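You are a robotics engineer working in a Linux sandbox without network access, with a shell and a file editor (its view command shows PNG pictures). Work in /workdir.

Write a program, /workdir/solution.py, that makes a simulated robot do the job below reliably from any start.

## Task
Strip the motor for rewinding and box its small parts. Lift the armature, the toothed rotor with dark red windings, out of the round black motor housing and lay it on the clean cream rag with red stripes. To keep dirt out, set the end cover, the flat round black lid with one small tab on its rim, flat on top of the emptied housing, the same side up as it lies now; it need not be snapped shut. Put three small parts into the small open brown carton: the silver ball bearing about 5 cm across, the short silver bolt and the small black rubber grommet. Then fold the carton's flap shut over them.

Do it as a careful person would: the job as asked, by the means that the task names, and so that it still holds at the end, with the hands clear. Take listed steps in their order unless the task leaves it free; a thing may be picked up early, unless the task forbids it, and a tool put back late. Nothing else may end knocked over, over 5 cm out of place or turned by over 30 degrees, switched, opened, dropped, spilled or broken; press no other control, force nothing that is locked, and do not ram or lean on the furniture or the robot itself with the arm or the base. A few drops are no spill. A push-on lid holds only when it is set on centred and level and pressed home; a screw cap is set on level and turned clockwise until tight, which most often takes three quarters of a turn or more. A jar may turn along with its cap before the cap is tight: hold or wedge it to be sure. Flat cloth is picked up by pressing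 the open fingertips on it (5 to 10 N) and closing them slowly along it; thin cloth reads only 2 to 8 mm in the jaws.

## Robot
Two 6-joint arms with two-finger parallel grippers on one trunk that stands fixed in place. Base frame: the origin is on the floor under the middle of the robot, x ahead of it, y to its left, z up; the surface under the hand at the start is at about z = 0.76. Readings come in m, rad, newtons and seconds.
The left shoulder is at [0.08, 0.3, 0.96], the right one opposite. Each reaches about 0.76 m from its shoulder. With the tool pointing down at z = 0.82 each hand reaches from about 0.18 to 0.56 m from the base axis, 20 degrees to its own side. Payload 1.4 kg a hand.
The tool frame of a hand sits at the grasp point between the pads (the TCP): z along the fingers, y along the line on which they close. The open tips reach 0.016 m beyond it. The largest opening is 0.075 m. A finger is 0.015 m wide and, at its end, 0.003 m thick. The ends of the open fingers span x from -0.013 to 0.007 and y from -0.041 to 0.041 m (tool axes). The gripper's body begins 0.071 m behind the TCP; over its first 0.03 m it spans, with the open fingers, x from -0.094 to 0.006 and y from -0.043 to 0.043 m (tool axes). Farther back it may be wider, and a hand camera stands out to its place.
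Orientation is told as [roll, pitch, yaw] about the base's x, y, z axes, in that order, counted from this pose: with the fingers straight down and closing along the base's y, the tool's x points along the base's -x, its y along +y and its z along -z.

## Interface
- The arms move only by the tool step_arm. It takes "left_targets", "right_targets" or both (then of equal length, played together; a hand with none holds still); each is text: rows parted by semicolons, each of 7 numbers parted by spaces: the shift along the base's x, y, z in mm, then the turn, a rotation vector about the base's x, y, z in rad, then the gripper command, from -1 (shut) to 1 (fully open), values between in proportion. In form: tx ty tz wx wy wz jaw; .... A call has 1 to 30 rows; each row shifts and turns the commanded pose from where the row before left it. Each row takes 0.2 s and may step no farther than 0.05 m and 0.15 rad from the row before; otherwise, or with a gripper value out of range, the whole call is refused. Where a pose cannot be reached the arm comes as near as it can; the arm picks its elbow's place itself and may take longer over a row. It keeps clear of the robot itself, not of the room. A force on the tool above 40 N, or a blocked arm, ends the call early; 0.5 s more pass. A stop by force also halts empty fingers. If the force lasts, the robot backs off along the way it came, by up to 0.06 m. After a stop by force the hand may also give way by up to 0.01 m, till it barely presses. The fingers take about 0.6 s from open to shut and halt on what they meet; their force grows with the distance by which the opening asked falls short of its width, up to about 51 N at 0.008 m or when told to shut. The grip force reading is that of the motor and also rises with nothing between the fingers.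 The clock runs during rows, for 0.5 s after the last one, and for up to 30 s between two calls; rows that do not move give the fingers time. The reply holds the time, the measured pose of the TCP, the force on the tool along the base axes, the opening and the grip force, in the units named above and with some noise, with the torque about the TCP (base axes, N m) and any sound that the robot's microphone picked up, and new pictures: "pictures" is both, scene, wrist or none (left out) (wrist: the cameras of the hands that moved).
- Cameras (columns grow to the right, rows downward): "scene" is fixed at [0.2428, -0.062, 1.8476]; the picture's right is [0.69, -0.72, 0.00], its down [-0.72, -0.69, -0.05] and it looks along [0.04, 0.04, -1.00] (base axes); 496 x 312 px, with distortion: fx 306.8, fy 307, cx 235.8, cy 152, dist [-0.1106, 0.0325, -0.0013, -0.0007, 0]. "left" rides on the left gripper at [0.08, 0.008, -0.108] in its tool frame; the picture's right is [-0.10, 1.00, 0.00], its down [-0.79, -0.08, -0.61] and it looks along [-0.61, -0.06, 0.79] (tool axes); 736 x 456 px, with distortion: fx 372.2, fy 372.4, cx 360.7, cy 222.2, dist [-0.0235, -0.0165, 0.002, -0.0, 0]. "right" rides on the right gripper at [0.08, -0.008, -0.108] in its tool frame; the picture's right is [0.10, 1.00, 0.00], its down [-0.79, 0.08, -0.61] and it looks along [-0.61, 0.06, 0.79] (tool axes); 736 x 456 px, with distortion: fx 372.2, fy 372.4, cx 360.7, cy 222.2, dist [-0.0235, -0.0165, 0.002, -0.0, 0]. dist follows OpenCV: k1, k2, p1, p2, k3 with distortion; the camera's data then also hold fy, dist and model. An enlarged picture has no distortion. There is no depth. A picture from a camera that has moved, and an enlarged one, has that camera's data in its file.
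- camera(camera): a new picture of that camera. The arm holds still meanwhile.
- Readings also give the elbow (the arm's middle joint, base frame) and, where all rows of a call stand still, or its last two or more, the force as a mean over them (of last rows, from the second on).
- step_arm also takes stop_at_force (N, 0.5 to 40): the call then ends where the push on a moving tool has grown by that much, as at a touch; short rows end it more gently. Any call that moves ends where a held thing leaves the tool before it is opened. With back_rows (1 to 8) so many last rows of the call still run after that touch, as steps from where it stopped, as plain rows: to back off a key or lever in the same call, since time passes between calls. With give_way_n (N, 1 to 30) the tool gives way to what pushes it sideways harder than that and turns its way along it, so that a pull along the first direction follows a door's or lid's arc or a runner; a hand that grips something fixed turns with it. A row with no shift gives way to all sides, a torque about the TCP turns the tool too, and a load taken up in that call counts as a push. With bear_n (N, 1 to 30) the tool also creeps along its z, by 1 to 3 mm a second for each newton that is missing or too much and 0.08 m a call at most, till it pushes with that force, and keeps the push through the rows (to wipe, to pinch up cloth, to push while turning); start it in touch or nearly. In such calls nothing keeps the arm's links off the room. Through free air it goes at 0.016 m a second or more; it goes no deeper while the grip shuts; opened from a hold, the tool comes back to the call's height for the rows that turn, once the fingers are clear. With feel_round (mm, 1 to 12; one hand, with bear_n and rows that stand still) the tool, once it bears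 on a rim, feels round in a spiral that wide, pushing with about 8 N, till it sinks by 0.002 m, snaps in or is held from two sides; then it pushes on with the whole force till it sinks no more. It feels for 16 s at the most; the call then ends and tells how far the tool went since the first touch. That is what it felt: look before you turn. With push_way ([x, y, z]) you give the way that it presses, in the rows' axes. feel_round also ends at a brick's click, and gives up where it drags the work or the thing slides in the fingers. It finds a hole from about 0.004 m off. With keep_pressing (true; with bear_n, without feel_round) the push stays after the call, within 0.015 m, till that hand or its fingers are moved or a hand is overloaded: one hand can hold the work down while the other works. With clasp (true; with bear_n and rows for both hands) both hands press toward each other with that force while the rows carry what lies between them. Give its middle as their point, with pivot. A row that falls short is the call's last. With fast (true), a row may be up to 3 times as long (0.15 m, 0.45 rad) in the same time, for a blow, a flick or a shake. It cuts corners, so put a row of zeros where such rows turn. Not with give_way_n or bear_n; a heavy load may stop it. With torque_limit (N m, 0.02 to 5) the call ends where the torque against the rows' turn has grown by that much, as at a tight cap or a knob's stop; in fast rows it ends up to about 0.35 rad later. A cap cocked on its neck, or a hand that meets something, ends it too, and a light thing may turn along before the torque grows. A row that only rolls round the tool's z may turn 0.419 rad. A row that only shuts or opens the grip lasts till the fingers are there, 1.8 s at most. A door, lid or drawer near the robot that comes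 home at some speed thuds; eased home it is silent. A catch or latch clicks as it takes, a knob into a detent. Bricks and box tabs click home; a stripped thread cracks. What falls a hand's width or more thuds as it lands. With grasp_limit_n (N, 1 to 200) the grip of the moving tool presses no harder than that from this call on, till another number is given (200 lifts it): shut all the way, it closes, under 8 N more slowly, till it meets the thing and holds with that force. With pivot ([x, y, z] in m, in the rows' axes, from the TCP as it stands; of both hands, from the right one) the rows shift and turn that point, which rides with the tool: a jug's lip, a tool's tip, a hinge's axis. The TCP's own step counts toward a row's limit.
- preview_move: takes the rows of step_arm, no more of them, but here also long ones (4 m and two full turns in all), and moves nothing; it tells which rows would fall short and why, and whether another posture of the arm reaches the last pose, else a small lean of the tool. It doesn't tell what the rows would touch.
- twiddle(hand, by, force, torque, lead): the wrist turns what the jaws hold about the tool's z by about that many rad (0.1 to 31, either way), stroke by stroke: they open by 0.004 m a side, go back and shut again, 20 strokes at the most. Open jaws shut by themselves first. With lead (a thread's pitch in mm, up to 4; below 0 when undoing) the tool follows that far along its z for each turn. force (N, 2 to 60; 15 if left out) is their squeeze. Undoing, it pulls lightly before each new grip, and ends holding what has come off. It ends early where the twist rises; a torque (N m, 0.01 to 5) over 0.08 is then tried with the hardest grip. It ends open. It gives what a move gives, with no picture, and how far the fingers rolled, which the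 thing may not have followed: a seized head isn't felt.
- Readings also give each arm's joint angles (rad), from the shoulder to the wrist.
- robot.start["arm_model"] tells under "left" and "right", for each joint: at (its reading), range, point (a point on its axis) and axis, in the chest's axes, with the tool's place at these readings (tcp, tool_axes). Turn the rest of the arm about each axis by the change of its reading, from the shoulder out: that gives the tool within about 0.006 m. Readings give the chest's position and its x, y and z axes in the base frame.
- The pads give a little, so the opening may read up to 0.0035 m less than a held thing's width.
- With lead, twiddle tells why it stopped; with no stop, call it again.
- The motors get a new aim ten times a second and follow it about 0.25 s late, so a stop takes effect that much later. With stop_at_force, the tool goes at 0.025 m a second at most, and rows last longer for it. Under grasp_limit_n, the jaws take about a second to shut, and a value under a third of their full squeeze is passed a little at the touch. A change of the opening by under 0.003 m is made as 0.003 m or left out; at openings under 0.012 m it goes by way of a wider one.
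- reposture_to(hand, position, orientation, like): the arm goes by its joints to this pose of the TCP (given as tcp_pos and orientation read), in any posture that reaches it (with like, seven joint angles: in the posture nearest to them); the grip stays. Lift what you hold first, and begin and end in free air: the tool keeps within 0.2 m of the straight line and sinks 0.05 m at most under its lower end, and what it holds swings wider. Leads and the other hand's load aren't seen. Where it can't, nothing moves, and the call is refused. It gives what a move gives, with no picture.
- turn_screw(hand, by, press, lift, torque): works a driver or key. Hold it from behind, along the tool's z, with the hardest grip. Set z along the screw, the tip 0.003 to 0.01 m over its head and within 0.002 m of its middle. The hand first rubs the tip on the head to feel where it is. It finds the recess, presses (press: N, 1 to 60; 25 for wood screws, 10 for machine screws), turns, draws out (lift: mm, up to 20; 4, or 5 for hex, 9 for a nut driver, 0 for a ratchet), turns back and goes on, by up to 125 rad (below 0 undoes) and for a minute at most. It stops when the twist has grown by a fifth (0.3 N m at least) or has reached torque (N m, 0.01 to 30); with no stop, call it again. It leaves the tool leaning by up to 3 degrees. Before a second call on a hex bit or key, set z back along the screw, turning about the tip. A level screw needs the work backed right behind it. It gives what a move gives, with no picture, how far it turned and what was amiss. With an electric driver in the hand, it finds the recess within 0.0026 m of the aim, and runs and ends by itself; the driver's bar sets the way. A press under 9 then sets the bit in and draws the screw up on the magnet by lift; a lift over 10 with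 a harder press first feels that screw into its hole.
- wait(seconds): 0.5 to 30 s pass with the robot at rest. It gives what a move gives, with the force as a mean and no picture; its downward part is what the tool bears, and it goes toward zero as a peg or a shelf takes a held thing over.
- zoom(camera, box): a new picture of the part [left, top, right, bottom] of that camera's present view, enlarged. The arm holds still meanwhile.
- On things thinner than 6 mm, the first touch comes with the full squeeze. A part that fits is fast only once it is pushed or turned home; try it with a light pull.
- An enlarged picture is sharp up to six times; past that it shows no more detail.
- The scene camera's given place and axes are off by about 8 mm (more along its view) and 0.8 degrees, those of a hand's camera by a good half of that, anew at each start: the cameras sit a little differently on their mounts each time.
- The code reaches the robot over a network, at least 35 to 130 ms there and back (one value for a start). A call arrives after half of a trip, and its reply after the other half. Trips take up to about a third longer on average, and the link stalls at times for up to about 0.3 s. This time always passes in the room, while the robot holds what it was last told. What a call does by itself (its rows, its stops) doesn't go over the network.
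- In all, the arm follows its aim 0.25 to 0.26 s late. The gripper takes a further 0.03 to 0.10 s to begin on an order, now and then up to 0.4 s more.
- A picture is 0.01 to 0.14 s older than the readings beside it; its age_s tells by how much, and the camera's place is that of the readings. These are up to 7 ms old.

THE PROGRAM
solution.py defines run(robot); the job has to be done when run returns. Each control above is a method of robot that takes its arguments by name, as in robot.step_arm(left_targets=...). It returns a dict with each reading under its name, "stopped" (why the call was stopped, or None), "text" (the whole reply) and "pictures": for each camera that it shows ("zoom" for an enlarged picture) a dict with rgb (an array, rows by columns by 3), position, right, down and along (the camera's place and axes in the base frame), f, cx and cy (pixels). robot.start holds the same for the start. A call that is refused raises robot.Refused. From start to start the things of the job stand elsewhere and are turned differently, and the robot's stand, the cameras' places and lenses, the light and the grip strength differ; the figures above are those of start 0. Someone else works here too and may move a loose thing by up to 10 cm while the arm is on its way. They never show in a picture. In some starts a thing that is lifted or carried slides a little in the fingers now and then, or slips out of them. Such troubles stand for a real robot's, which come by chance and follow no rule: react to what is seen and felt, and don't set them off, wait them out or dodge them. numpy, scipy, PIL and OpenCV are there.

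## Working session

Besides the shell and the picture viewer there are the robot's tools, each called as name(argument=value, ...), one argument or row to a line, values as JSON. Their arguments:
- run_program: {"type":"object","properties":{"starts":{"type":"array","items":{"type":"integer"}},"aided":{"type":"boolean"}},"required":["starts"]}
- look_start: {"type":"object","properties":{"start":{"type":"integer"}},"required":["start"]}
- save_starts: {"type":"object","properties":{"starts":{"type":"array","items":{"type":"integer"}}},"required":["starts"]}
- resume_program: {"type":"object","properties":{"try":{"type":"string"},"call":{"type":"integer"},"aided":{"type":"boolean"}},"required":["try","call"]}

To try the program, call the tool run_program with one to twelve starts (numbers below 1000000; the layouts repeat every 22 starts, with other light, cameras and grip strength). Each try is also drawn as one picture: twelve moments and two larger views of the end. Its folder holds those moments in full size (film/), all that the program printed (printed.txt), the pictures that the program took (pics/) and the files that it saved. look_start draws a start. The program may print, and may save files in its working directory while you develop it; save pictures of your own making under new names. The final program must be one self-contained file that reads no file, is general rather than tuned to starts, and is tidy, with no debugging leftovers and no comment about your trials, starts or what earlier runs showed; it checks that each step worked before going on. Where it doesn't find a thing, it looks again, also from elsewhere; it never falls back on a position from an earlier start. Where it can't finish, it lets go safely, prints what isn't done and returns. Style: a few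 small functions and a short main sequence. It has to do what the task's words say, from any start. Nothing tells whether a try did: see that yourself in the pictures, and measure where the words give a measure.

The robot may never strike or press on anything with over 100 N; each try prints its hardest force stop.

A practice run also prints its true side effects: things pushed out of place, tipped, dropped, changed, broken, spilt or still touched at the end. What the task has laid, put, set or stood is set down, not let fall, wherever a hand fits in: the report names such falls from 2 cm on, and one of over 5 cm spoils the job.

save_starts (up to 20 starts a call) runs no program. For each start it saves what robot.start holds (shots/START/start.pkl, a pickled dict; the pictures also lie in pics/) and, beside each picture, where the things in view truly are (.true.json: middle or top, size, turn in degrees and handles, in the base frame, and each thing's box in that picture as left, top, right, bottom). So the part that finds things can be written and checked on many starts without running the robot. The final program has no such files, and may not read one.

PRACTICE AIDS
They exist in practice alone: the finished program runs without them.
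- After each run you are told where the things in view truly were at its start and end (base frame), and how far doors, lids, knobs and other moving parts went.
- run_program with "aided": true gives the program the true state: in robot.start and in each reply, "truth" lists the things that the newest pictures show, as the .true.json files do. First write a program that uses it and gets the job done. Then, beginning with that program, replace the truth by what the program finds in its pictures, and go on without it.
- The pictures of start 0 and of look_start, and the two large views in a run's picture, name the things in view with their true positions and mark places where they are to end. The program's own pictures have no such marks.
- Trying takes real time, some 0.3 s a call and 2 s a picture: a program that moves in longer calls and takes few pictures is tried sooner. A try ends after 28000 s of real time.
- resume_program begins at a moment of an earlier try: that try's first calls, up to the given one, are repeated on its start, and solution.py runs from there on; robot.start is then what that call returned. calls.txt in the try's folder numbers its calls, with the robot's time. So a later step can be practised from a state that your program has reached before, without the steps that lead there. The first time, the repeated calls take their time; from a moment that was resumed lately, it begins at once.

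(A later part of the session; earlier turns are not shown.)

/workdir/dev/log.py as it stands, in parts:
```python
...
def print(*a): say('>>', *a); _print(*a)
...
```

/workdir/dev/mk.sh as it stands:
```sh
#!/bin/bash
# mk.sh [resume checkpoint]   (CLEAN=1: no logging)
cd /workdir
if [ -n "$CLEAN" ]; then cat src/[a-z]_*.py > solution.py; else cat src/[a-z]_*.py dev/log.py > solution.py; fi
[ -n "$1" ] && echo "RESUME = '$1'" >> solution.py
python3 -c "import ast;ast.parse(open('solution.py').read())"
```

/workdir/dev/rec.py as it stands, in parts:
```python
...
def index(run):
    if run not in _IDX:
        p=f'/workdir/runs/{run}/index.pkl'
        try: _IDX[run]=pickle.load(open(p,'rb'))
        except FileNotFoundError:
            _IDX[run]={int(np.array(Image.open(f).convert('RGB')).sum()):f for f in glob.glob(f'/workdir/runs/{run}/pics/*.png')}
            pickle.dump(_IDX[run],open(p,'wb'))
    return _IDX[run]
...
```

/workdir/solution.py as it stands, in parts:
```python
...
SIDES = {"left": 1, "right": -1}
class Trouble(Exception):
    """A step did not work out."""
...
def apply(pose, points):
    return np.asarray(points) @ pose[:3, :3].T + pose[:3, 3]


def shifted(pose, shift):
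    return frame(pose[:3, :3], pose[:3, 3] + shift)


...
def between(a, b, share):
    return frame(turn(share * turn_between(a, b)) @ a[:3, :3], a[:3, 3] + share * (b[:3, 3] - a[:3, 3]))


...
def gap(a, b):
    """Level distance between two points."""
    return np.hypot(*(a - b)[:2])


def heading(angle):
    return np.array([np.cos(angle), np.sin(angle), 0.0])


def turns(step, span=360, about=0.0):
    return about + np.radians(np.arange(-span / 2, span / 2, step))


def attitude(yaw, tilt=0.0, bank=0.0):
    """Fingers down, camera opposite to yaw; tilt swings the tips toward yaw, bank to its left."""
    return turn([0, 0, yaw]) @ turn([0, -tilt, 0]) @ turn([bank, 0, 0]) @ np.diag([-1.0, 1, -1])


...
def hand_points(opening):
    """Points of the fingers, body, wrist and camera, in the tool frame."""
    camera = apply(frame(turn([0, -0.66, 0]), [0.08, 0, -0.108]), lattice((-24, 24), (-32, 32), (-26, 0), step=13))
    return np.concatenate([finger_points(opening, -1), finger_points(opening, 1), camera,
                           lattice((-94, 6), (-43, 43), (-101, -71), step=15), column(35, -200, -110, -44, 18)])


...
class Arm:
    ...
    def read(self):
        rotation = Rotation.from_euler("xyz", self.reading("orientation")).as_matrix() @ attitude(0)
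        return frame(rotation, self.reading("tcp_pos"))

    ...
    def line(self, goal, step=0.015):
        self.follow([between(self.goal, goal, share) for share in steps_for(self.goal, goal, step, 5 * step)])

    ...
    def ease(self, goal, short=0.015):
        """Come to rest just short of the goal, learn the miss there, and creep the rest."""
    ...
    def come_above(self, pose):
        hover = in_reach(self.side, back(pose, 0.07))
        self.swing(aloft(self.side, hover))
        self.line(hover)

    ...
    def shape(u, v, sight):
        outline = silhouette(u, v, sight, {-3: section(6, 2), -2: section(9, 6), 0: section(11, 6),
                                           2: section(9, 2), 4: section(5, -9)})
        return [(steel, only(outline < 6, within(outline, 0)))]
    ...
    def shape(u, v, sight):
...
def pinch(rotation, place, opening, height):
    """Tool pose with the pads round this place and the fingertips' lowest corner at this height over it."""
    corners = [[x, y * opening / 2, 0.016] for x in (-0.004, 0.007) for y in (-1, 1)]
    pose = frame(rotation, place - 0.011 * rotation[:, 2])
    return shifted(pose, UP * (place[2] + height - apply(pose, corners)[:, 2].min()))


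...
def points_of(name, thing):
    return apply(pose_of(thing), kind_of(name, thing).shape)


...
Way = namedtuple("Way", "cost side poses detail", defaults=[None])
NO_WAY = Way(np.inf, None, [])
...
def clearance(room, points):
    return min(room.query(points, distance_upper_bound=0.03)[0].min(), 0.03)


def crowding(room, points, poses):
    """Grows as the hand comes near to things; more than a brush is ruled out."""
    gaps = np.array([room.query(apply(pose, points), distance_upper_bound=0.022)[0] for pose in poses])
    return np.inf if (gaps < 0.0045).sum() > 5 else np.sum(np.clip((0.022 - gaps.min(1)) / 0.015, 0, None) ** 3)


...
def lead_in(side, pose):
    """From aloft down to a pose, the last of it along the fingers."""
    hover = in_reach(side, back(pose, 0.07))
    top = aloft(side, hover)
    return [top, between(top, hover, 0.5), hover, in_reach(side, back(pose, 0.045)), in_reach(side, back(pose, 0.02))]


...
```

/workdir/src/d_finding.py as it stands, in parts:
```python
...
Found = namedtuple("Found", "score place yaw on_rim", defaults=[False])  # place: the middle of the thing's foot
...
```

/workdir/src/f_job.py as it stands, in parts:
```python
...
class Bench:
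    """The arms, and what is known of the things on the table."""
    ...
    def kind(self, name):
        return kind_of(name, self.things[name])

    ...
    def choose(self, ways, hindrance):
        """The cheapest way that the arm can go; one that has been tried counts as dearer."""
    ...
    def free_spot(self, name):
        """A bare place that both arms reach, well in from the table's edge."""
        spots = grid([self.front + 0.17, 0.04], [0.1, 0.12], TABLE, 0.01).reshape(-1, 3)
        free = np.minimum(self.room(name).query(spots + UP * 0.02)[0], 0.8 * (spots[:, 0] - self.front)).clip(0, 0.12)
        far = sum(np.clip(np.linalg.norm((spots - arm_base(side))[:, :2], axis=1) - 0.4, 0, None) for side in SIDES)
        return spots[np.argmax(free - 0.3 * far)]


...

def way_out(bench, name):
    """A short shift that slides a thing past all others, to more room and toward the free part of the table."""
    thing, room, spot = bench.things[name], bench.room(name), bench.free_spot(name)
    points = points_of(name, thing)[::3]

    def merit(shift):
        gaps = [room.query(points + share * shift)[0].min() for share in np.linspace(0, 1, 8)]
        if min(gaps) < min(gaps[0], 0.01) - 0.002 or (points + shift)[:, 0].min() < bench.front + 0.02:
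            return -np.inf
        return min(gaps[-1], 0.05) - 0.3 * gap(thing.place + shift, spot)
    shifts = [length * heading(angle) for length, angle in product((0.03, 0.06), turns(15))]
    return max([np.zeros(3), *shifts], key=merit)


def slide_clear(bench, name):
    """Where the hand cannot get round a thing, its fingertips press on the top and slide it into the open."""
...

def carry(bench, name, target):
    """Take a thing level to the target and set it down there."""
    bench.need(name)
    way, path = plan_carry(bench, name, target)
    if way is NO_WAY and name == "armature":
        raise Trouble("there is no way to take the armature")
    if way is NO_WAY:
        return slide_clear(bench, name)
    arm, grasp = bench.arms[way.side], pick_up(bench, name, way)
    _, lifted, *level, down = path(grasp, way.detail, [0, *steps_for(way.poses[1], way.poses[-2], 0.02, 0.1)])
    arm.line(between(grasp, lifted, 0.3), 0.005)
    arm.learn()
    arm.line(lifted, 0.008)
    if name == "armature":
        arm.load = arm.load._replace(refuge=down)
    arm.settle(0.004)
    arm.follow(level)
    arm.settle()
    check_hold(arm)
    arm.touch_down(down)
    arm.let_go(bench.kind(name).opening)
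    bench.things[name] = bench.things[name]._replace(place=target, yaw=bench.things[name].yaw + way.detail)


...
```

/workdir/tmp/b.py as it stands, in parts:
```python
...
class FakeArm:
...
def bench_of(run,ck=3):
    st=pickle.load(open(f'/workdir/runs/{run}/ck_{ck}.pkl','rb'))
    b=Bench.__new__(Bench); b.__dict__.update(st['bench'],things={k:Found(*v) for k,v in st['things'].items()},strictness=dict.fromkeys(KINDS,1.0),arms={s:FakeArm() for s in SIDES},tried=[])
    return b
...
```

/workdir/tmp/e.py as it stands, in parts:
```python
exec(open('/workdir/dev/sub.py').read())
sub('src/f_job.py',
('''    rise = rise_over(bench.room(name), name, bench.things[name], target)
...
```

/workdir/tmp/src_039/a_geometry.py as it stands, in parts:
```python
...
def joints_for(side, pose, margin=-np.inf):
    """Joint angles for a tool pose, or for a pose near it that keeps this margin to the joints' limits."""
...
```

View /workdir/runs/045_start205/film.png

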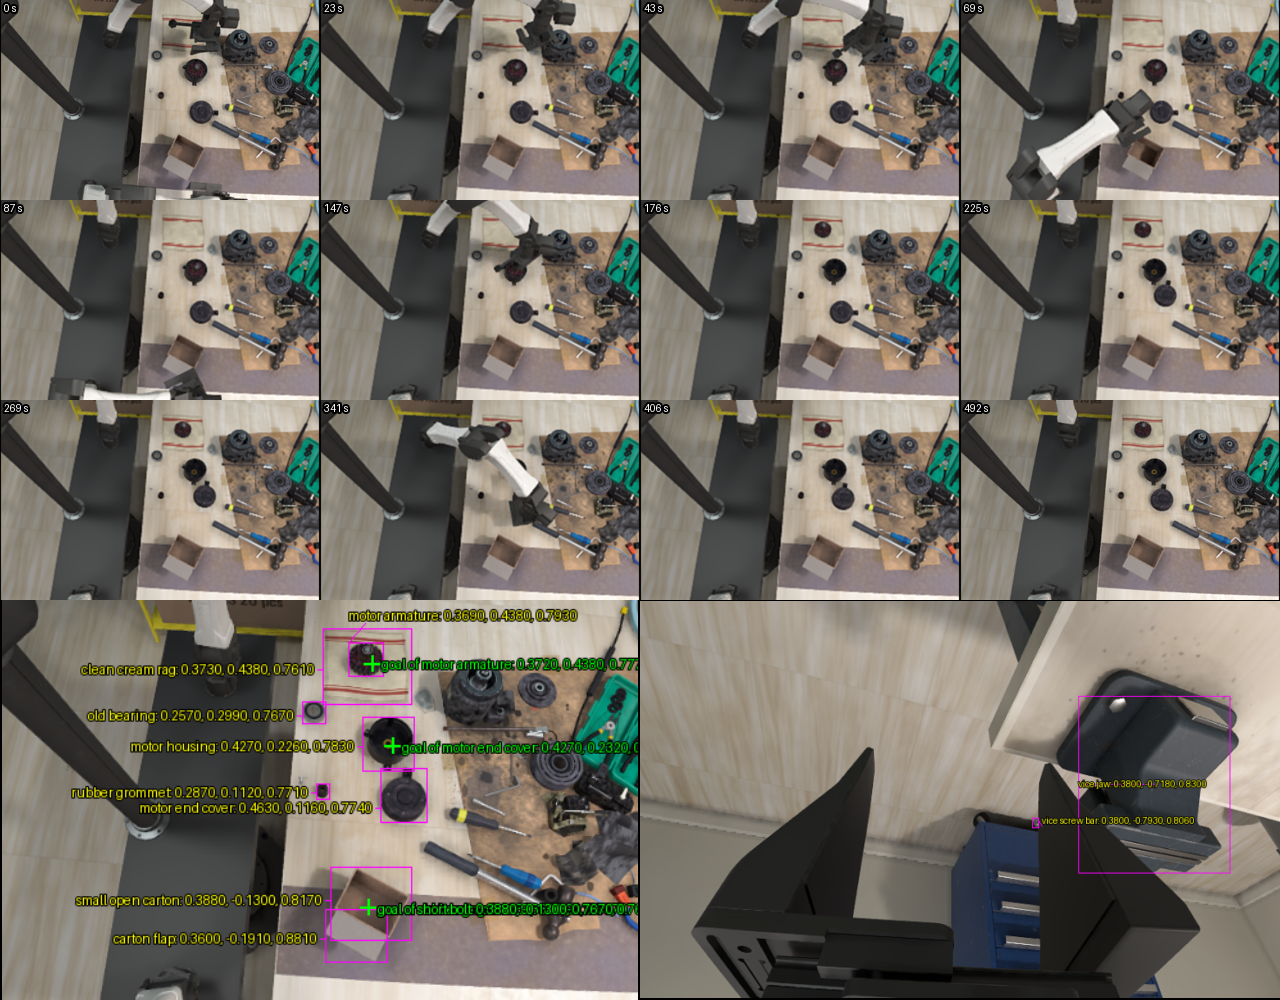

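```bash
cd /workdir && cat tmp/b.py dev/sub.py && python3 - <<'E'
import re
s=open('src/f_job.py').read()
a=s.index('def way_out('); b=s.index('def carry(bench')
new='''def ways_out(bench, name):
    """Short shifts that slide a thing past all others; the cheap ones lead to more room and to a free spot."""
    thing, room, spot = bench.things[name], bench.room(name), bench.free_spot(name)
    points = points_of(name, thing)[::3]
    for length, angle in product((0.03, 0.06), turns(15)):
        shift = length * heading(angle)
        gaps = [room.query(points + share * shift)[0].min() for share in np.linspace(0, 1, 8)]
        if min(gaps) > min(gaps[0], 0.01) - 0.002 and (points + shift)[:, 0].min() > bench.front + 0.02:
            yield 30 * max(0.05 - gaps[-1], 0) + 8 * gap(thing.place + shift, spot), angle, length


def push_clear(bench, name):
    """Where the hand cannot get round a thing, the fingers' edges push it out into the open."""
    thing, spread = bench.things[name], bench.kind(name).shape[:, 1].max()
    own, room, hand, ways = cKDTree(points_of(name, thing)), bench.room(name), hand_points(spread), []
    postures = product([(np.pi, 0), (np.pi, 0.2), (np.pi, 0.4), (0, 0.4), (0, 0.6)], (0, -0.25, 0.25))
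    for (cost, angle, length), ((flip, tilt), bank) in product(ways_out(bench, name), postures):
        start = pinch(attitude(angle + flip, tilt, bank), thing.place, spread, 0.003)
        while clearance(own, apply(start, hand[hand[:, 2] > -0.07])) < 0.008:
            start = shifted(start, -0.005 * heading(angle))
        end = shifted(start, (length + 0.01) * heading(angle))
        ways += [Way(cost + tilt ** 2 + abs(bank), side, [start, end]) for side in SIDES]
    way = bench.choose(ways, lambda way: crowding(room, hand, lead_in(way.side, way.poses[0]) + way.poses))
    if way is NO_WAY:
        raise Trouble(f"there is no way to take the {name}")
    arm, (start, end) = bench.arms[way.side], way.poses
    arm.width = spread
    bench.tried.append(start)
    arm.come_above(start)
    arm.ease(start)
    arm.line(end, 0.004)
    arm.line(between(end, start, 0.15), 0.005)


'''
s=s[:a]+new+s[b:]
s=s.replace('return slide_clear(bench, name)','return push_clear(bench, name)')
open('src/f_job.py','w').write(s)
E
dev/mk.sh 044_start205/ck_2.pkl && echo "FRESH = True" >> solution.py
```

```text
exec(open('/workdir/dev/rec.py').read())
import os,time
class FakeArm:
    def can_follow(s,p): return True
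def bench_of(run,ck=3):
    st=pickle.load(open(f'/workdir/runs/{run}/ck_{ck}.pkl','rb'))
    b=Bench.__new__(Bench); b.__dict__.update(st['bench'],things={k:Found(*v) for k,v in st['things'].items()},strictness=dict.fromkeys(KINDS,1.0),arms={s:FakeArm() for s in SIDES},tried=[])
    return b
fmt=lambda r:'%.2f (%d,%d) %d'%(r.score,*r.place[:2]*1000,np.degrees(r.yaw))+' RIM'*r.on_rim
def sub(p,*pairs):
    s=open(p).read()
    for a,b in pairs:
        assert s.count(a)==1,(p,a,s.count(a)); s=s.replace(a,b)
    open(p,'w').write(s)
```

```bash
cd /workdir && cat dev/rec.py && cat > tmp/t1.py <<'E'
exec(open('/workdir/tmp/b.py').read())
b=bench_of('044_start205',2)
b.things['cover']=Found(0.8,np.array([.469,.111,.76]),np.radians(76))
class Stop(Exception): pass
def ca(s,p): print(p.round(3)); raise Stop
FakeArm.come_above=ca
oc=Bench.choose
def ch(s,w,h):
    w=list(w); t=time.time(); r=oc(s,w,h); print(len(w),'ways',time.time()-t,r.cost,r.side,r.poses and (r.poses[1]-r.poses[0])[:3,3].round(3), r.poses and joints_for(r.side,r.poses[0]).round(2)); return r
Bench.choose=ch
t=time.time()
try: push_clear(b,'cover')
except Stop: pass
print(time.time()-t)
print([(round(c,2),int(np.degrees(a)),l) for c,a,l in ways_out(b,'cover')], b.free_spot('cover'))
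E
python3 tmp/t1.py
```

```text
exec(open('/workdir/dev/off.py').read())
_IDX={}
def index(run):
    if run not in _IDX:
        p=f'/workdir/runs/{run}/index.pkl'
        try: _IDX[run]=pickle.load(open(p,'rb'))
        except FileNotFoundError:
            _IDX[run]={int(np.array(Image.open(f).convert('RGB')).sum()):f for f in glob.glob(f'/workdir/runs/{run}/pics/*.png')}
            pickle.dump(_IDX[run],open(p,'wb'))
    return _IDX[run]
def source_of(run,d):
    vs=[]
    for x in d['views']:
        v=View.__new__(View); v.file=index(run)[x['sum']]; v.rgb=np.array(Image.open(v.file).convert('RGB'))
        v.pose,v.lens,v.dist,v.free=x['pose'],x['lens'],x['dist'],cv2.imdecode(x['free'],0); v.wood=d['wood']; vs.append(v)
    return Mosaic(vs,d['wood']) if d['mosaic'] else vs[0]
def records(run,name=None,scene=None):
    R=pickle.load(open(f'/workdir/runs/{run}/records.pkl','rb'))
    return [dict(r,run=run) for r in R if (name is None or r['name']==name) and (scene is None or r['source']['mosaic']==scene)]
def src_of(r): return source_of(r['run'],r['source'])
def patch(s,place,half=0.03,z=0.005,step=0.00025):
    c,w=s.sample(grid(place,half,TABLE+z,step)); return topview(np.clip(c/s.wood*190,0,255)*(0.4+0.6*(w>0))[...,None])
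def tiles(ims,cols,p='/workdir/tmp/a.png'):
    ims=list(ims)
    while len(ims)%cols: ims.append(ims[0]*0)
    save(np.vstack([np.hstack(ims[i:i+cols]) for i in range(0,len(ims),cols)]),p)
720 ways 0.06764602661132812 1.105477189835703 left [-0.05 -0.05  0.  ] [-0.25  1.    1.12  0.92  0.17 -1.03]
[[-0.69 -0.71  0.14  0.53]
 [-0.69  0.71  0.14  0.17]
 [-0.2   0.   -0.98  0.78]
 [ 0.    0.    0.    1.  ]]
2.308736562728882
[(np.float64(1.91), -150, 0.03), (np.float64(1.69), -135, 0.03), (np.float64(1.5), -119, 0.03), (np.float64(1.34), -105, 0.03), (np.float64(1.22), -90, 0.03), (np.float64(1.42), -75, 0.03), (np.float64(1.66), -59, 0.03), (np.float64(1.88), -45, 0.03), (np.float64(2.02), -29, 0.03), (np.float64(2.01), -14, 0.03), (np.float64(1.98), 0, 0.03), (np.float64(1.84), 14, 0.03), (np.float64(2.05), 29, 0.03), (np.float64(2.29), 45, 0.03), (np.float64(1.46), -150, 0.06), (np.float64(1.07), -135, 0.06), (np.float64(0.73), -119, 0.06), (np.float64(1.21), -105, 0.06), (np.float64(1.69), -90, 0.06), (np.float64(1.99), -75, 0.06), (np.float64(2.18), -59, 0.06), (np.float64(2.47), 14, 0.06), (np.float64(2.04), 29, 0.06), (np.float64(2.51), 45, 0.06)] [0.38 0.03 0.76]
```

resume_program(
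  try="044_start205",
  call=133,
)

```text
start 205: the program ran to its end; ended at 598 s after 266 calls; force stops 0; side effects: none; picture: runs/046_start205/film.png
truly, at the start (base frame, m): motor armature middle [0.43, 0.23, 0.797], turned -90.0 degrees; clean cream rag middle [0.373, 0.438, 0.761], its own corners [[0.266, 0.535, 0.761], [0.275, 0.338, 0.761], [0.473, 0.345, 0.762], [0.465, 0.542, 0.761]], 100% lying open; motor end cover middle [0.471, 0.05, 0.774], turned -90.0 degrees; motor housing middle [0.43, 0.224, 0.783], turned -90.0 degrees; old bearing middle [0.257, 0.299, 0.767], turned 37.0 degrees; small open carton middle [0.388, -0.13, 0.817], turned 155.0 degrees; rubber grommet middle [0.287, 0.112, 0.771], turned -16.0 degrees; carton flap middle [0.36, -0.191, 0.881], turned to 11.7 degrees (shut 180.0, open 0.0); compressor shaft middle [0.604, 0.347, 0.904], turned to -0.0 degrees (shut 0.0, open 360.0); compressor pulley seat middle [0.604, 0.347, 0.863], turned to 0.0 degrees (shut 0.0, open 360.0); air-con compressor middle [0.622, 0.345, 0.833], turned -90.0 degrees; small pry bar middle [0.675, 0.291, 0.767], turned 4.0 degrees; grey screwdriver middle [0.648, 0.061, 0.776], turned -13.0 degrees; extension bar middle [0.648, 0.101, 0.768], turned -22.0 degrees; small spanner middle [0.71, 0.238, 0.765], turned -30.0 degrees; small hex key middle [0.715, 0.215, 0.766], turned -92.0 degrees
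truly, at the end (base frame, m): motor armature middle [0.369, 0.438, 0.793], turned -91.0 degrees; clean cream rag middle [0.373, 0.438, 0.761], its own corners [[0.266, 0.535, 0.761], [0.275, 0.338, 0.761], [0.473, 0.345, 0.762], [0.465, 0.542, 0.761]], 100% lying open; motor end cover middle [0.425, 0.239, 0.82], turned 8.0 degrees; motor housing middle [0.427, 0.226, 0.783], turned -90.0 degrees; old bearing middle [0.384, -0.135, 0.771], turned 147.0 degrees; small open carton middle [0.388, -0.129, 0.817], turned 155.0 degrees; rubber grommet middle [0.388, -0.131, 0.79], turned 93.0 degrees; short bolt middle [0.356, -0.1, 0.768], turned -38.0 degrees; carton flap middle [0.38, -0.145, 0.876], turned to 180.0 degrees (shut 180.0, open 0.0); vice jaw middle [0.38, -0.718, 0.83], slid to -0.0 (shut 0.0, open 0.08); vice screw bar middle [0.38, -0.793, 0.806], turned to -0.0 degrees (shut 0.0, open 200.0)
truly, parts that move: carton flap turns from 180 (shut) to 0 (open) degrees: 11.7 at the start, 11.7 to 180 on the way, 180 at the end; compressor shaft turns from 0 (shut) to 360 (open) degrees: -0 at the start, -0 to -0 on the way, -0 at the end; compressor pulley seat turns from 0 (shut) to 360 (open) degrees: 0 at the start, 0 to 0 on the way, 0 at the end; vice jaw slides from 0 (shut) to 80 (open) mm: -0 at the start, -0 to -0 on the way, -0 at the end; vice screw bar turns from 0 (shut) to 200 (open) degrees: -0 at the start, -0 to -0 on the way, -0 at the end
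The job is done.
cpu 75
```

```bash
cd /workdir && cat runs/046_start205/log.txt | head -60
```

```text
[115    0]    scene cover near []
[115    0]    scene cover all ['0.82 (469,111) 76', '0.31 (417,-137) -162']
[115    0] == STEP 2 set the cover on the housing
[115    0] way NONE
[116    0] way left cost 1.12 slope 0.20 detail None joints [-0.25  1.    1.11  0.92  0.17 -1.03]
[137  251]    scene cover near []
[137  251]    scene cover all ['0.78 (456,73) 96']
[138  251] way left cost 5.40 slope 0.30 detail 0.0 joints [-0.37  0.71  1.66  0.63 -0.27  1.08]
[138  251] PICK cover
[141  269]    left cover 0.78 [1 4] 0
[143  272]    left cover 0.79 [-1 -1] 0
[148  280] jaws 0 -> 0.0196 52.0 miss [-1.8 -0.3 -2. ] [ 0.3  0.3 -0.1]
[157  293] touch miss [0.  0.4 0.6] [ 0.2 -0.   0. ] steps 2 [-0.2 -0.8 -1.8] [-1.7, -0.1, 0.0] [1.9, -0.1, 5.1]
[158  295] jaws 0.036 -> 0.0355 0.0 miss [-1.1 -1.  -0.1] [ 0.   0.2 -0.2]
[171  305] == STEP 3 put the bearing, the bolt and the grommet into the carton
[172  305] way right cost 0.97 slope 0.65 detail None joints [ 1.23  1.18  0.88  0.44  0.1  -0.13]
[173  305] way left cost 0.03 slope 0.00 detail 0.0 joints [ 0.03  0.23  2.47  0.43  0.   -0.32]
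[174  305] way left cost 0.03 slope 0.00 detail 0.0 joints [ 0.03  0.23  2.47  0.43  0.   -0.32]
[174  305] PICK bearing
[177  317]    left bearing 0.91 [ 0 -2] 0
[180  321]    left bearing 0.90 [0 0] 0
[185  327] jaws 0 -> 0.0477 51.8 miss [-2.4  0.3 -1.3] [ 0.3  0.3 -0.2]
[196  342] touch miss [-0.5  0.8  0.2] [-0.2  0.  -0.1] steps 2 [-0.5 -0.2 -3.9] [0.8, 0.5, 0.1] [-1.4, 1.1, 4.1]
[197  344] jaws 0.068 -> 0.0677 0.1 miss [-0.5 -1.3  0.9] [-0.2  0.2 -0. ]
[211  353] way right cost 0.00 slope 0.00 detail None joints [0.71 0.96 1.22 0.96 0.   1.41]
[211  353] PICK bearing
[214  368]    right bearing 0.89 [2 1] 0
[217  371]    right bearing 0.85 [1 0] 0
[221  376] jaws 0 -> 0.0507 51.6 miss [ 0.4 -0.8 -1. ] [ 0.   0.  -0.3]
[224  381] way right cost 1.08 slope 0.20 detail None joints [ 0.49  0.31  1.67  1.    0.12 -0.61]
[226  386]    right carton 0.38 [ 0 -2] 0
[226  386]    right carton 0.38 [ 0 -2] 0
[235  400] jaws 0.0567 -> 0.0566 0.1 miss [-1.  -0.3 -1.5] [ 0.  -0.2  0.2]
[254  414] way right cost 0.47 slope 0.20 detail None joints [ 1.19  0.91  1.31  0.74  0.07 -0.37]
[255  414] way left cost 0.28 slope 0.20 detail 0.0 joints [-0.79  0.22  2.47  0.31 -0.14  0.77]
[255  414] PICK bolt
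[259  432]    right bolt 0.77 [1 3] 172
[262  436]    right bolt 0.70 [-2  2] 7
[264  438]    right bolt 0.77 [ 1 -2] -180
[269  444] touch miss [-1.2  0.7  2.6] [ 0.2 -0.2  0.3] steps 1 [ 0.4 -0.4  2.7] [-2.1, -7.1, 1.5] [-1.4, -3.4, 4.3]
[270  446] jaws 0 -> 0.0092 51.7 miss [-2.4 -0.1  0.2] [-0.   0.5 -0.3]
[273  450] way right cost 0.72 slope 0.20 detail None joints [ 0.45  0.32  1.67  1.02 -0.16  0.92]
[275  456]    right carton 0.54 [ 2 -2] 0
[275  456]    right carton 0.54 [ 2 -2] 0
[284  471] jaws 0.0152 -> 0.0152 0.1 miss [-0.6  0.1 -1. ] [ 0.1  0.2 -0.3]
[304  484] way right cost 0.00 slope 0.00 detail None joints [0.98 0.88 1.34 0.92 0.   1.67]
[304  484] PICK grommet
[307  503]    right grommet 0.80 [-1  3] 0
[310  506]    right grommet 0.69 [3 0] 0
[313  512] jaws 0 -> 0.0218 18.0 miss [-0.6 -0.3 -0.5] [ 0.  -0.1  0.2]
[316  516] way right cost 0.72 slope 0.30 detail None joints [ 0.45  0.23  1.77  0.9   0.18 -0.63]
[318  521]    right carton 0.55 [-1 -2] 0
[318  521]    right carton 0.55 [-1 -2] 0
[327  535] jaws 0.0278 -> 0.0278 0.3 miss [-0.2 -1.  -0.2] [-0.1 -0.1  0.2]
[346  550] == STEP 4 fold the flap shut
[347  550] way right cost 0.05 slope 1.00 detail -0.0 joints [-0.24  0.29  2.5   0.03  0.96  0.39]
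[354  585]    ! heard: thud
[357  588] touch miss [0.3 0.7 0.7] [ 0.2  0.4 -0. ] steps 2 [1.7 3.5 0.5] [-1.0, -0.5, 2.9] [-2.3, -1.8, 6.6]
[371  596] fold 180.0 0.7028789159059791
[371  596] >> The job is done.
```

View /workdir/runs/046_start205/film.png

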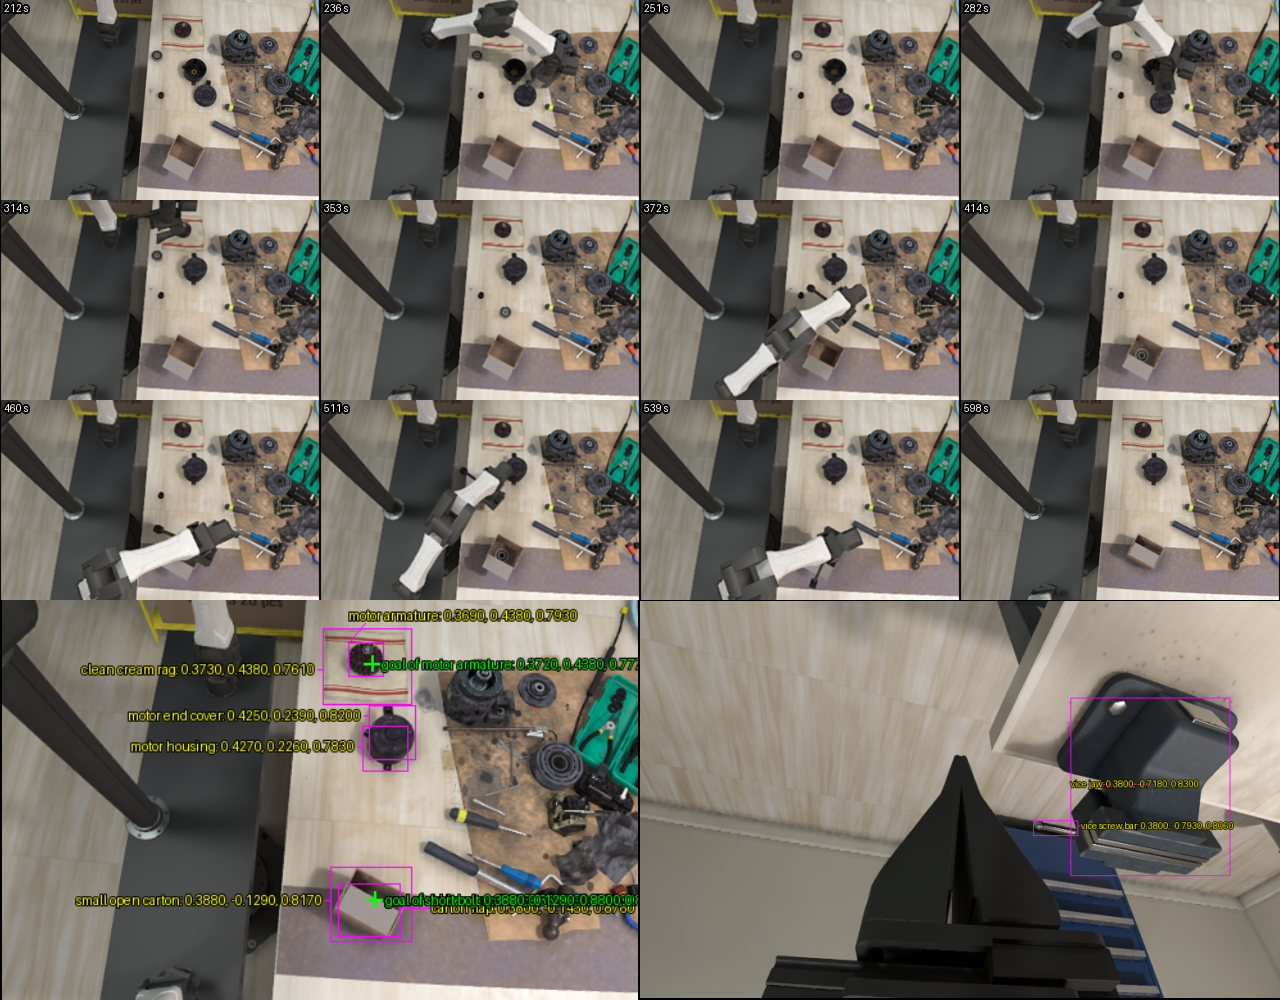

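```bash
cd /workdir && dev/mk.sh && tail -3 solution.py && mkdir -p tmp/src_046 && cp src/*.py tmp/src_046/ && awk 'length>124{print FILENAME": "FNR}' src/*.py
```

```text
        print(traceback.format_exc())
    pickle.dump(RECORDS, open('records.pkl', 'wb'))
    print('cpu %.0f' % (time.process_time() - t0))
```

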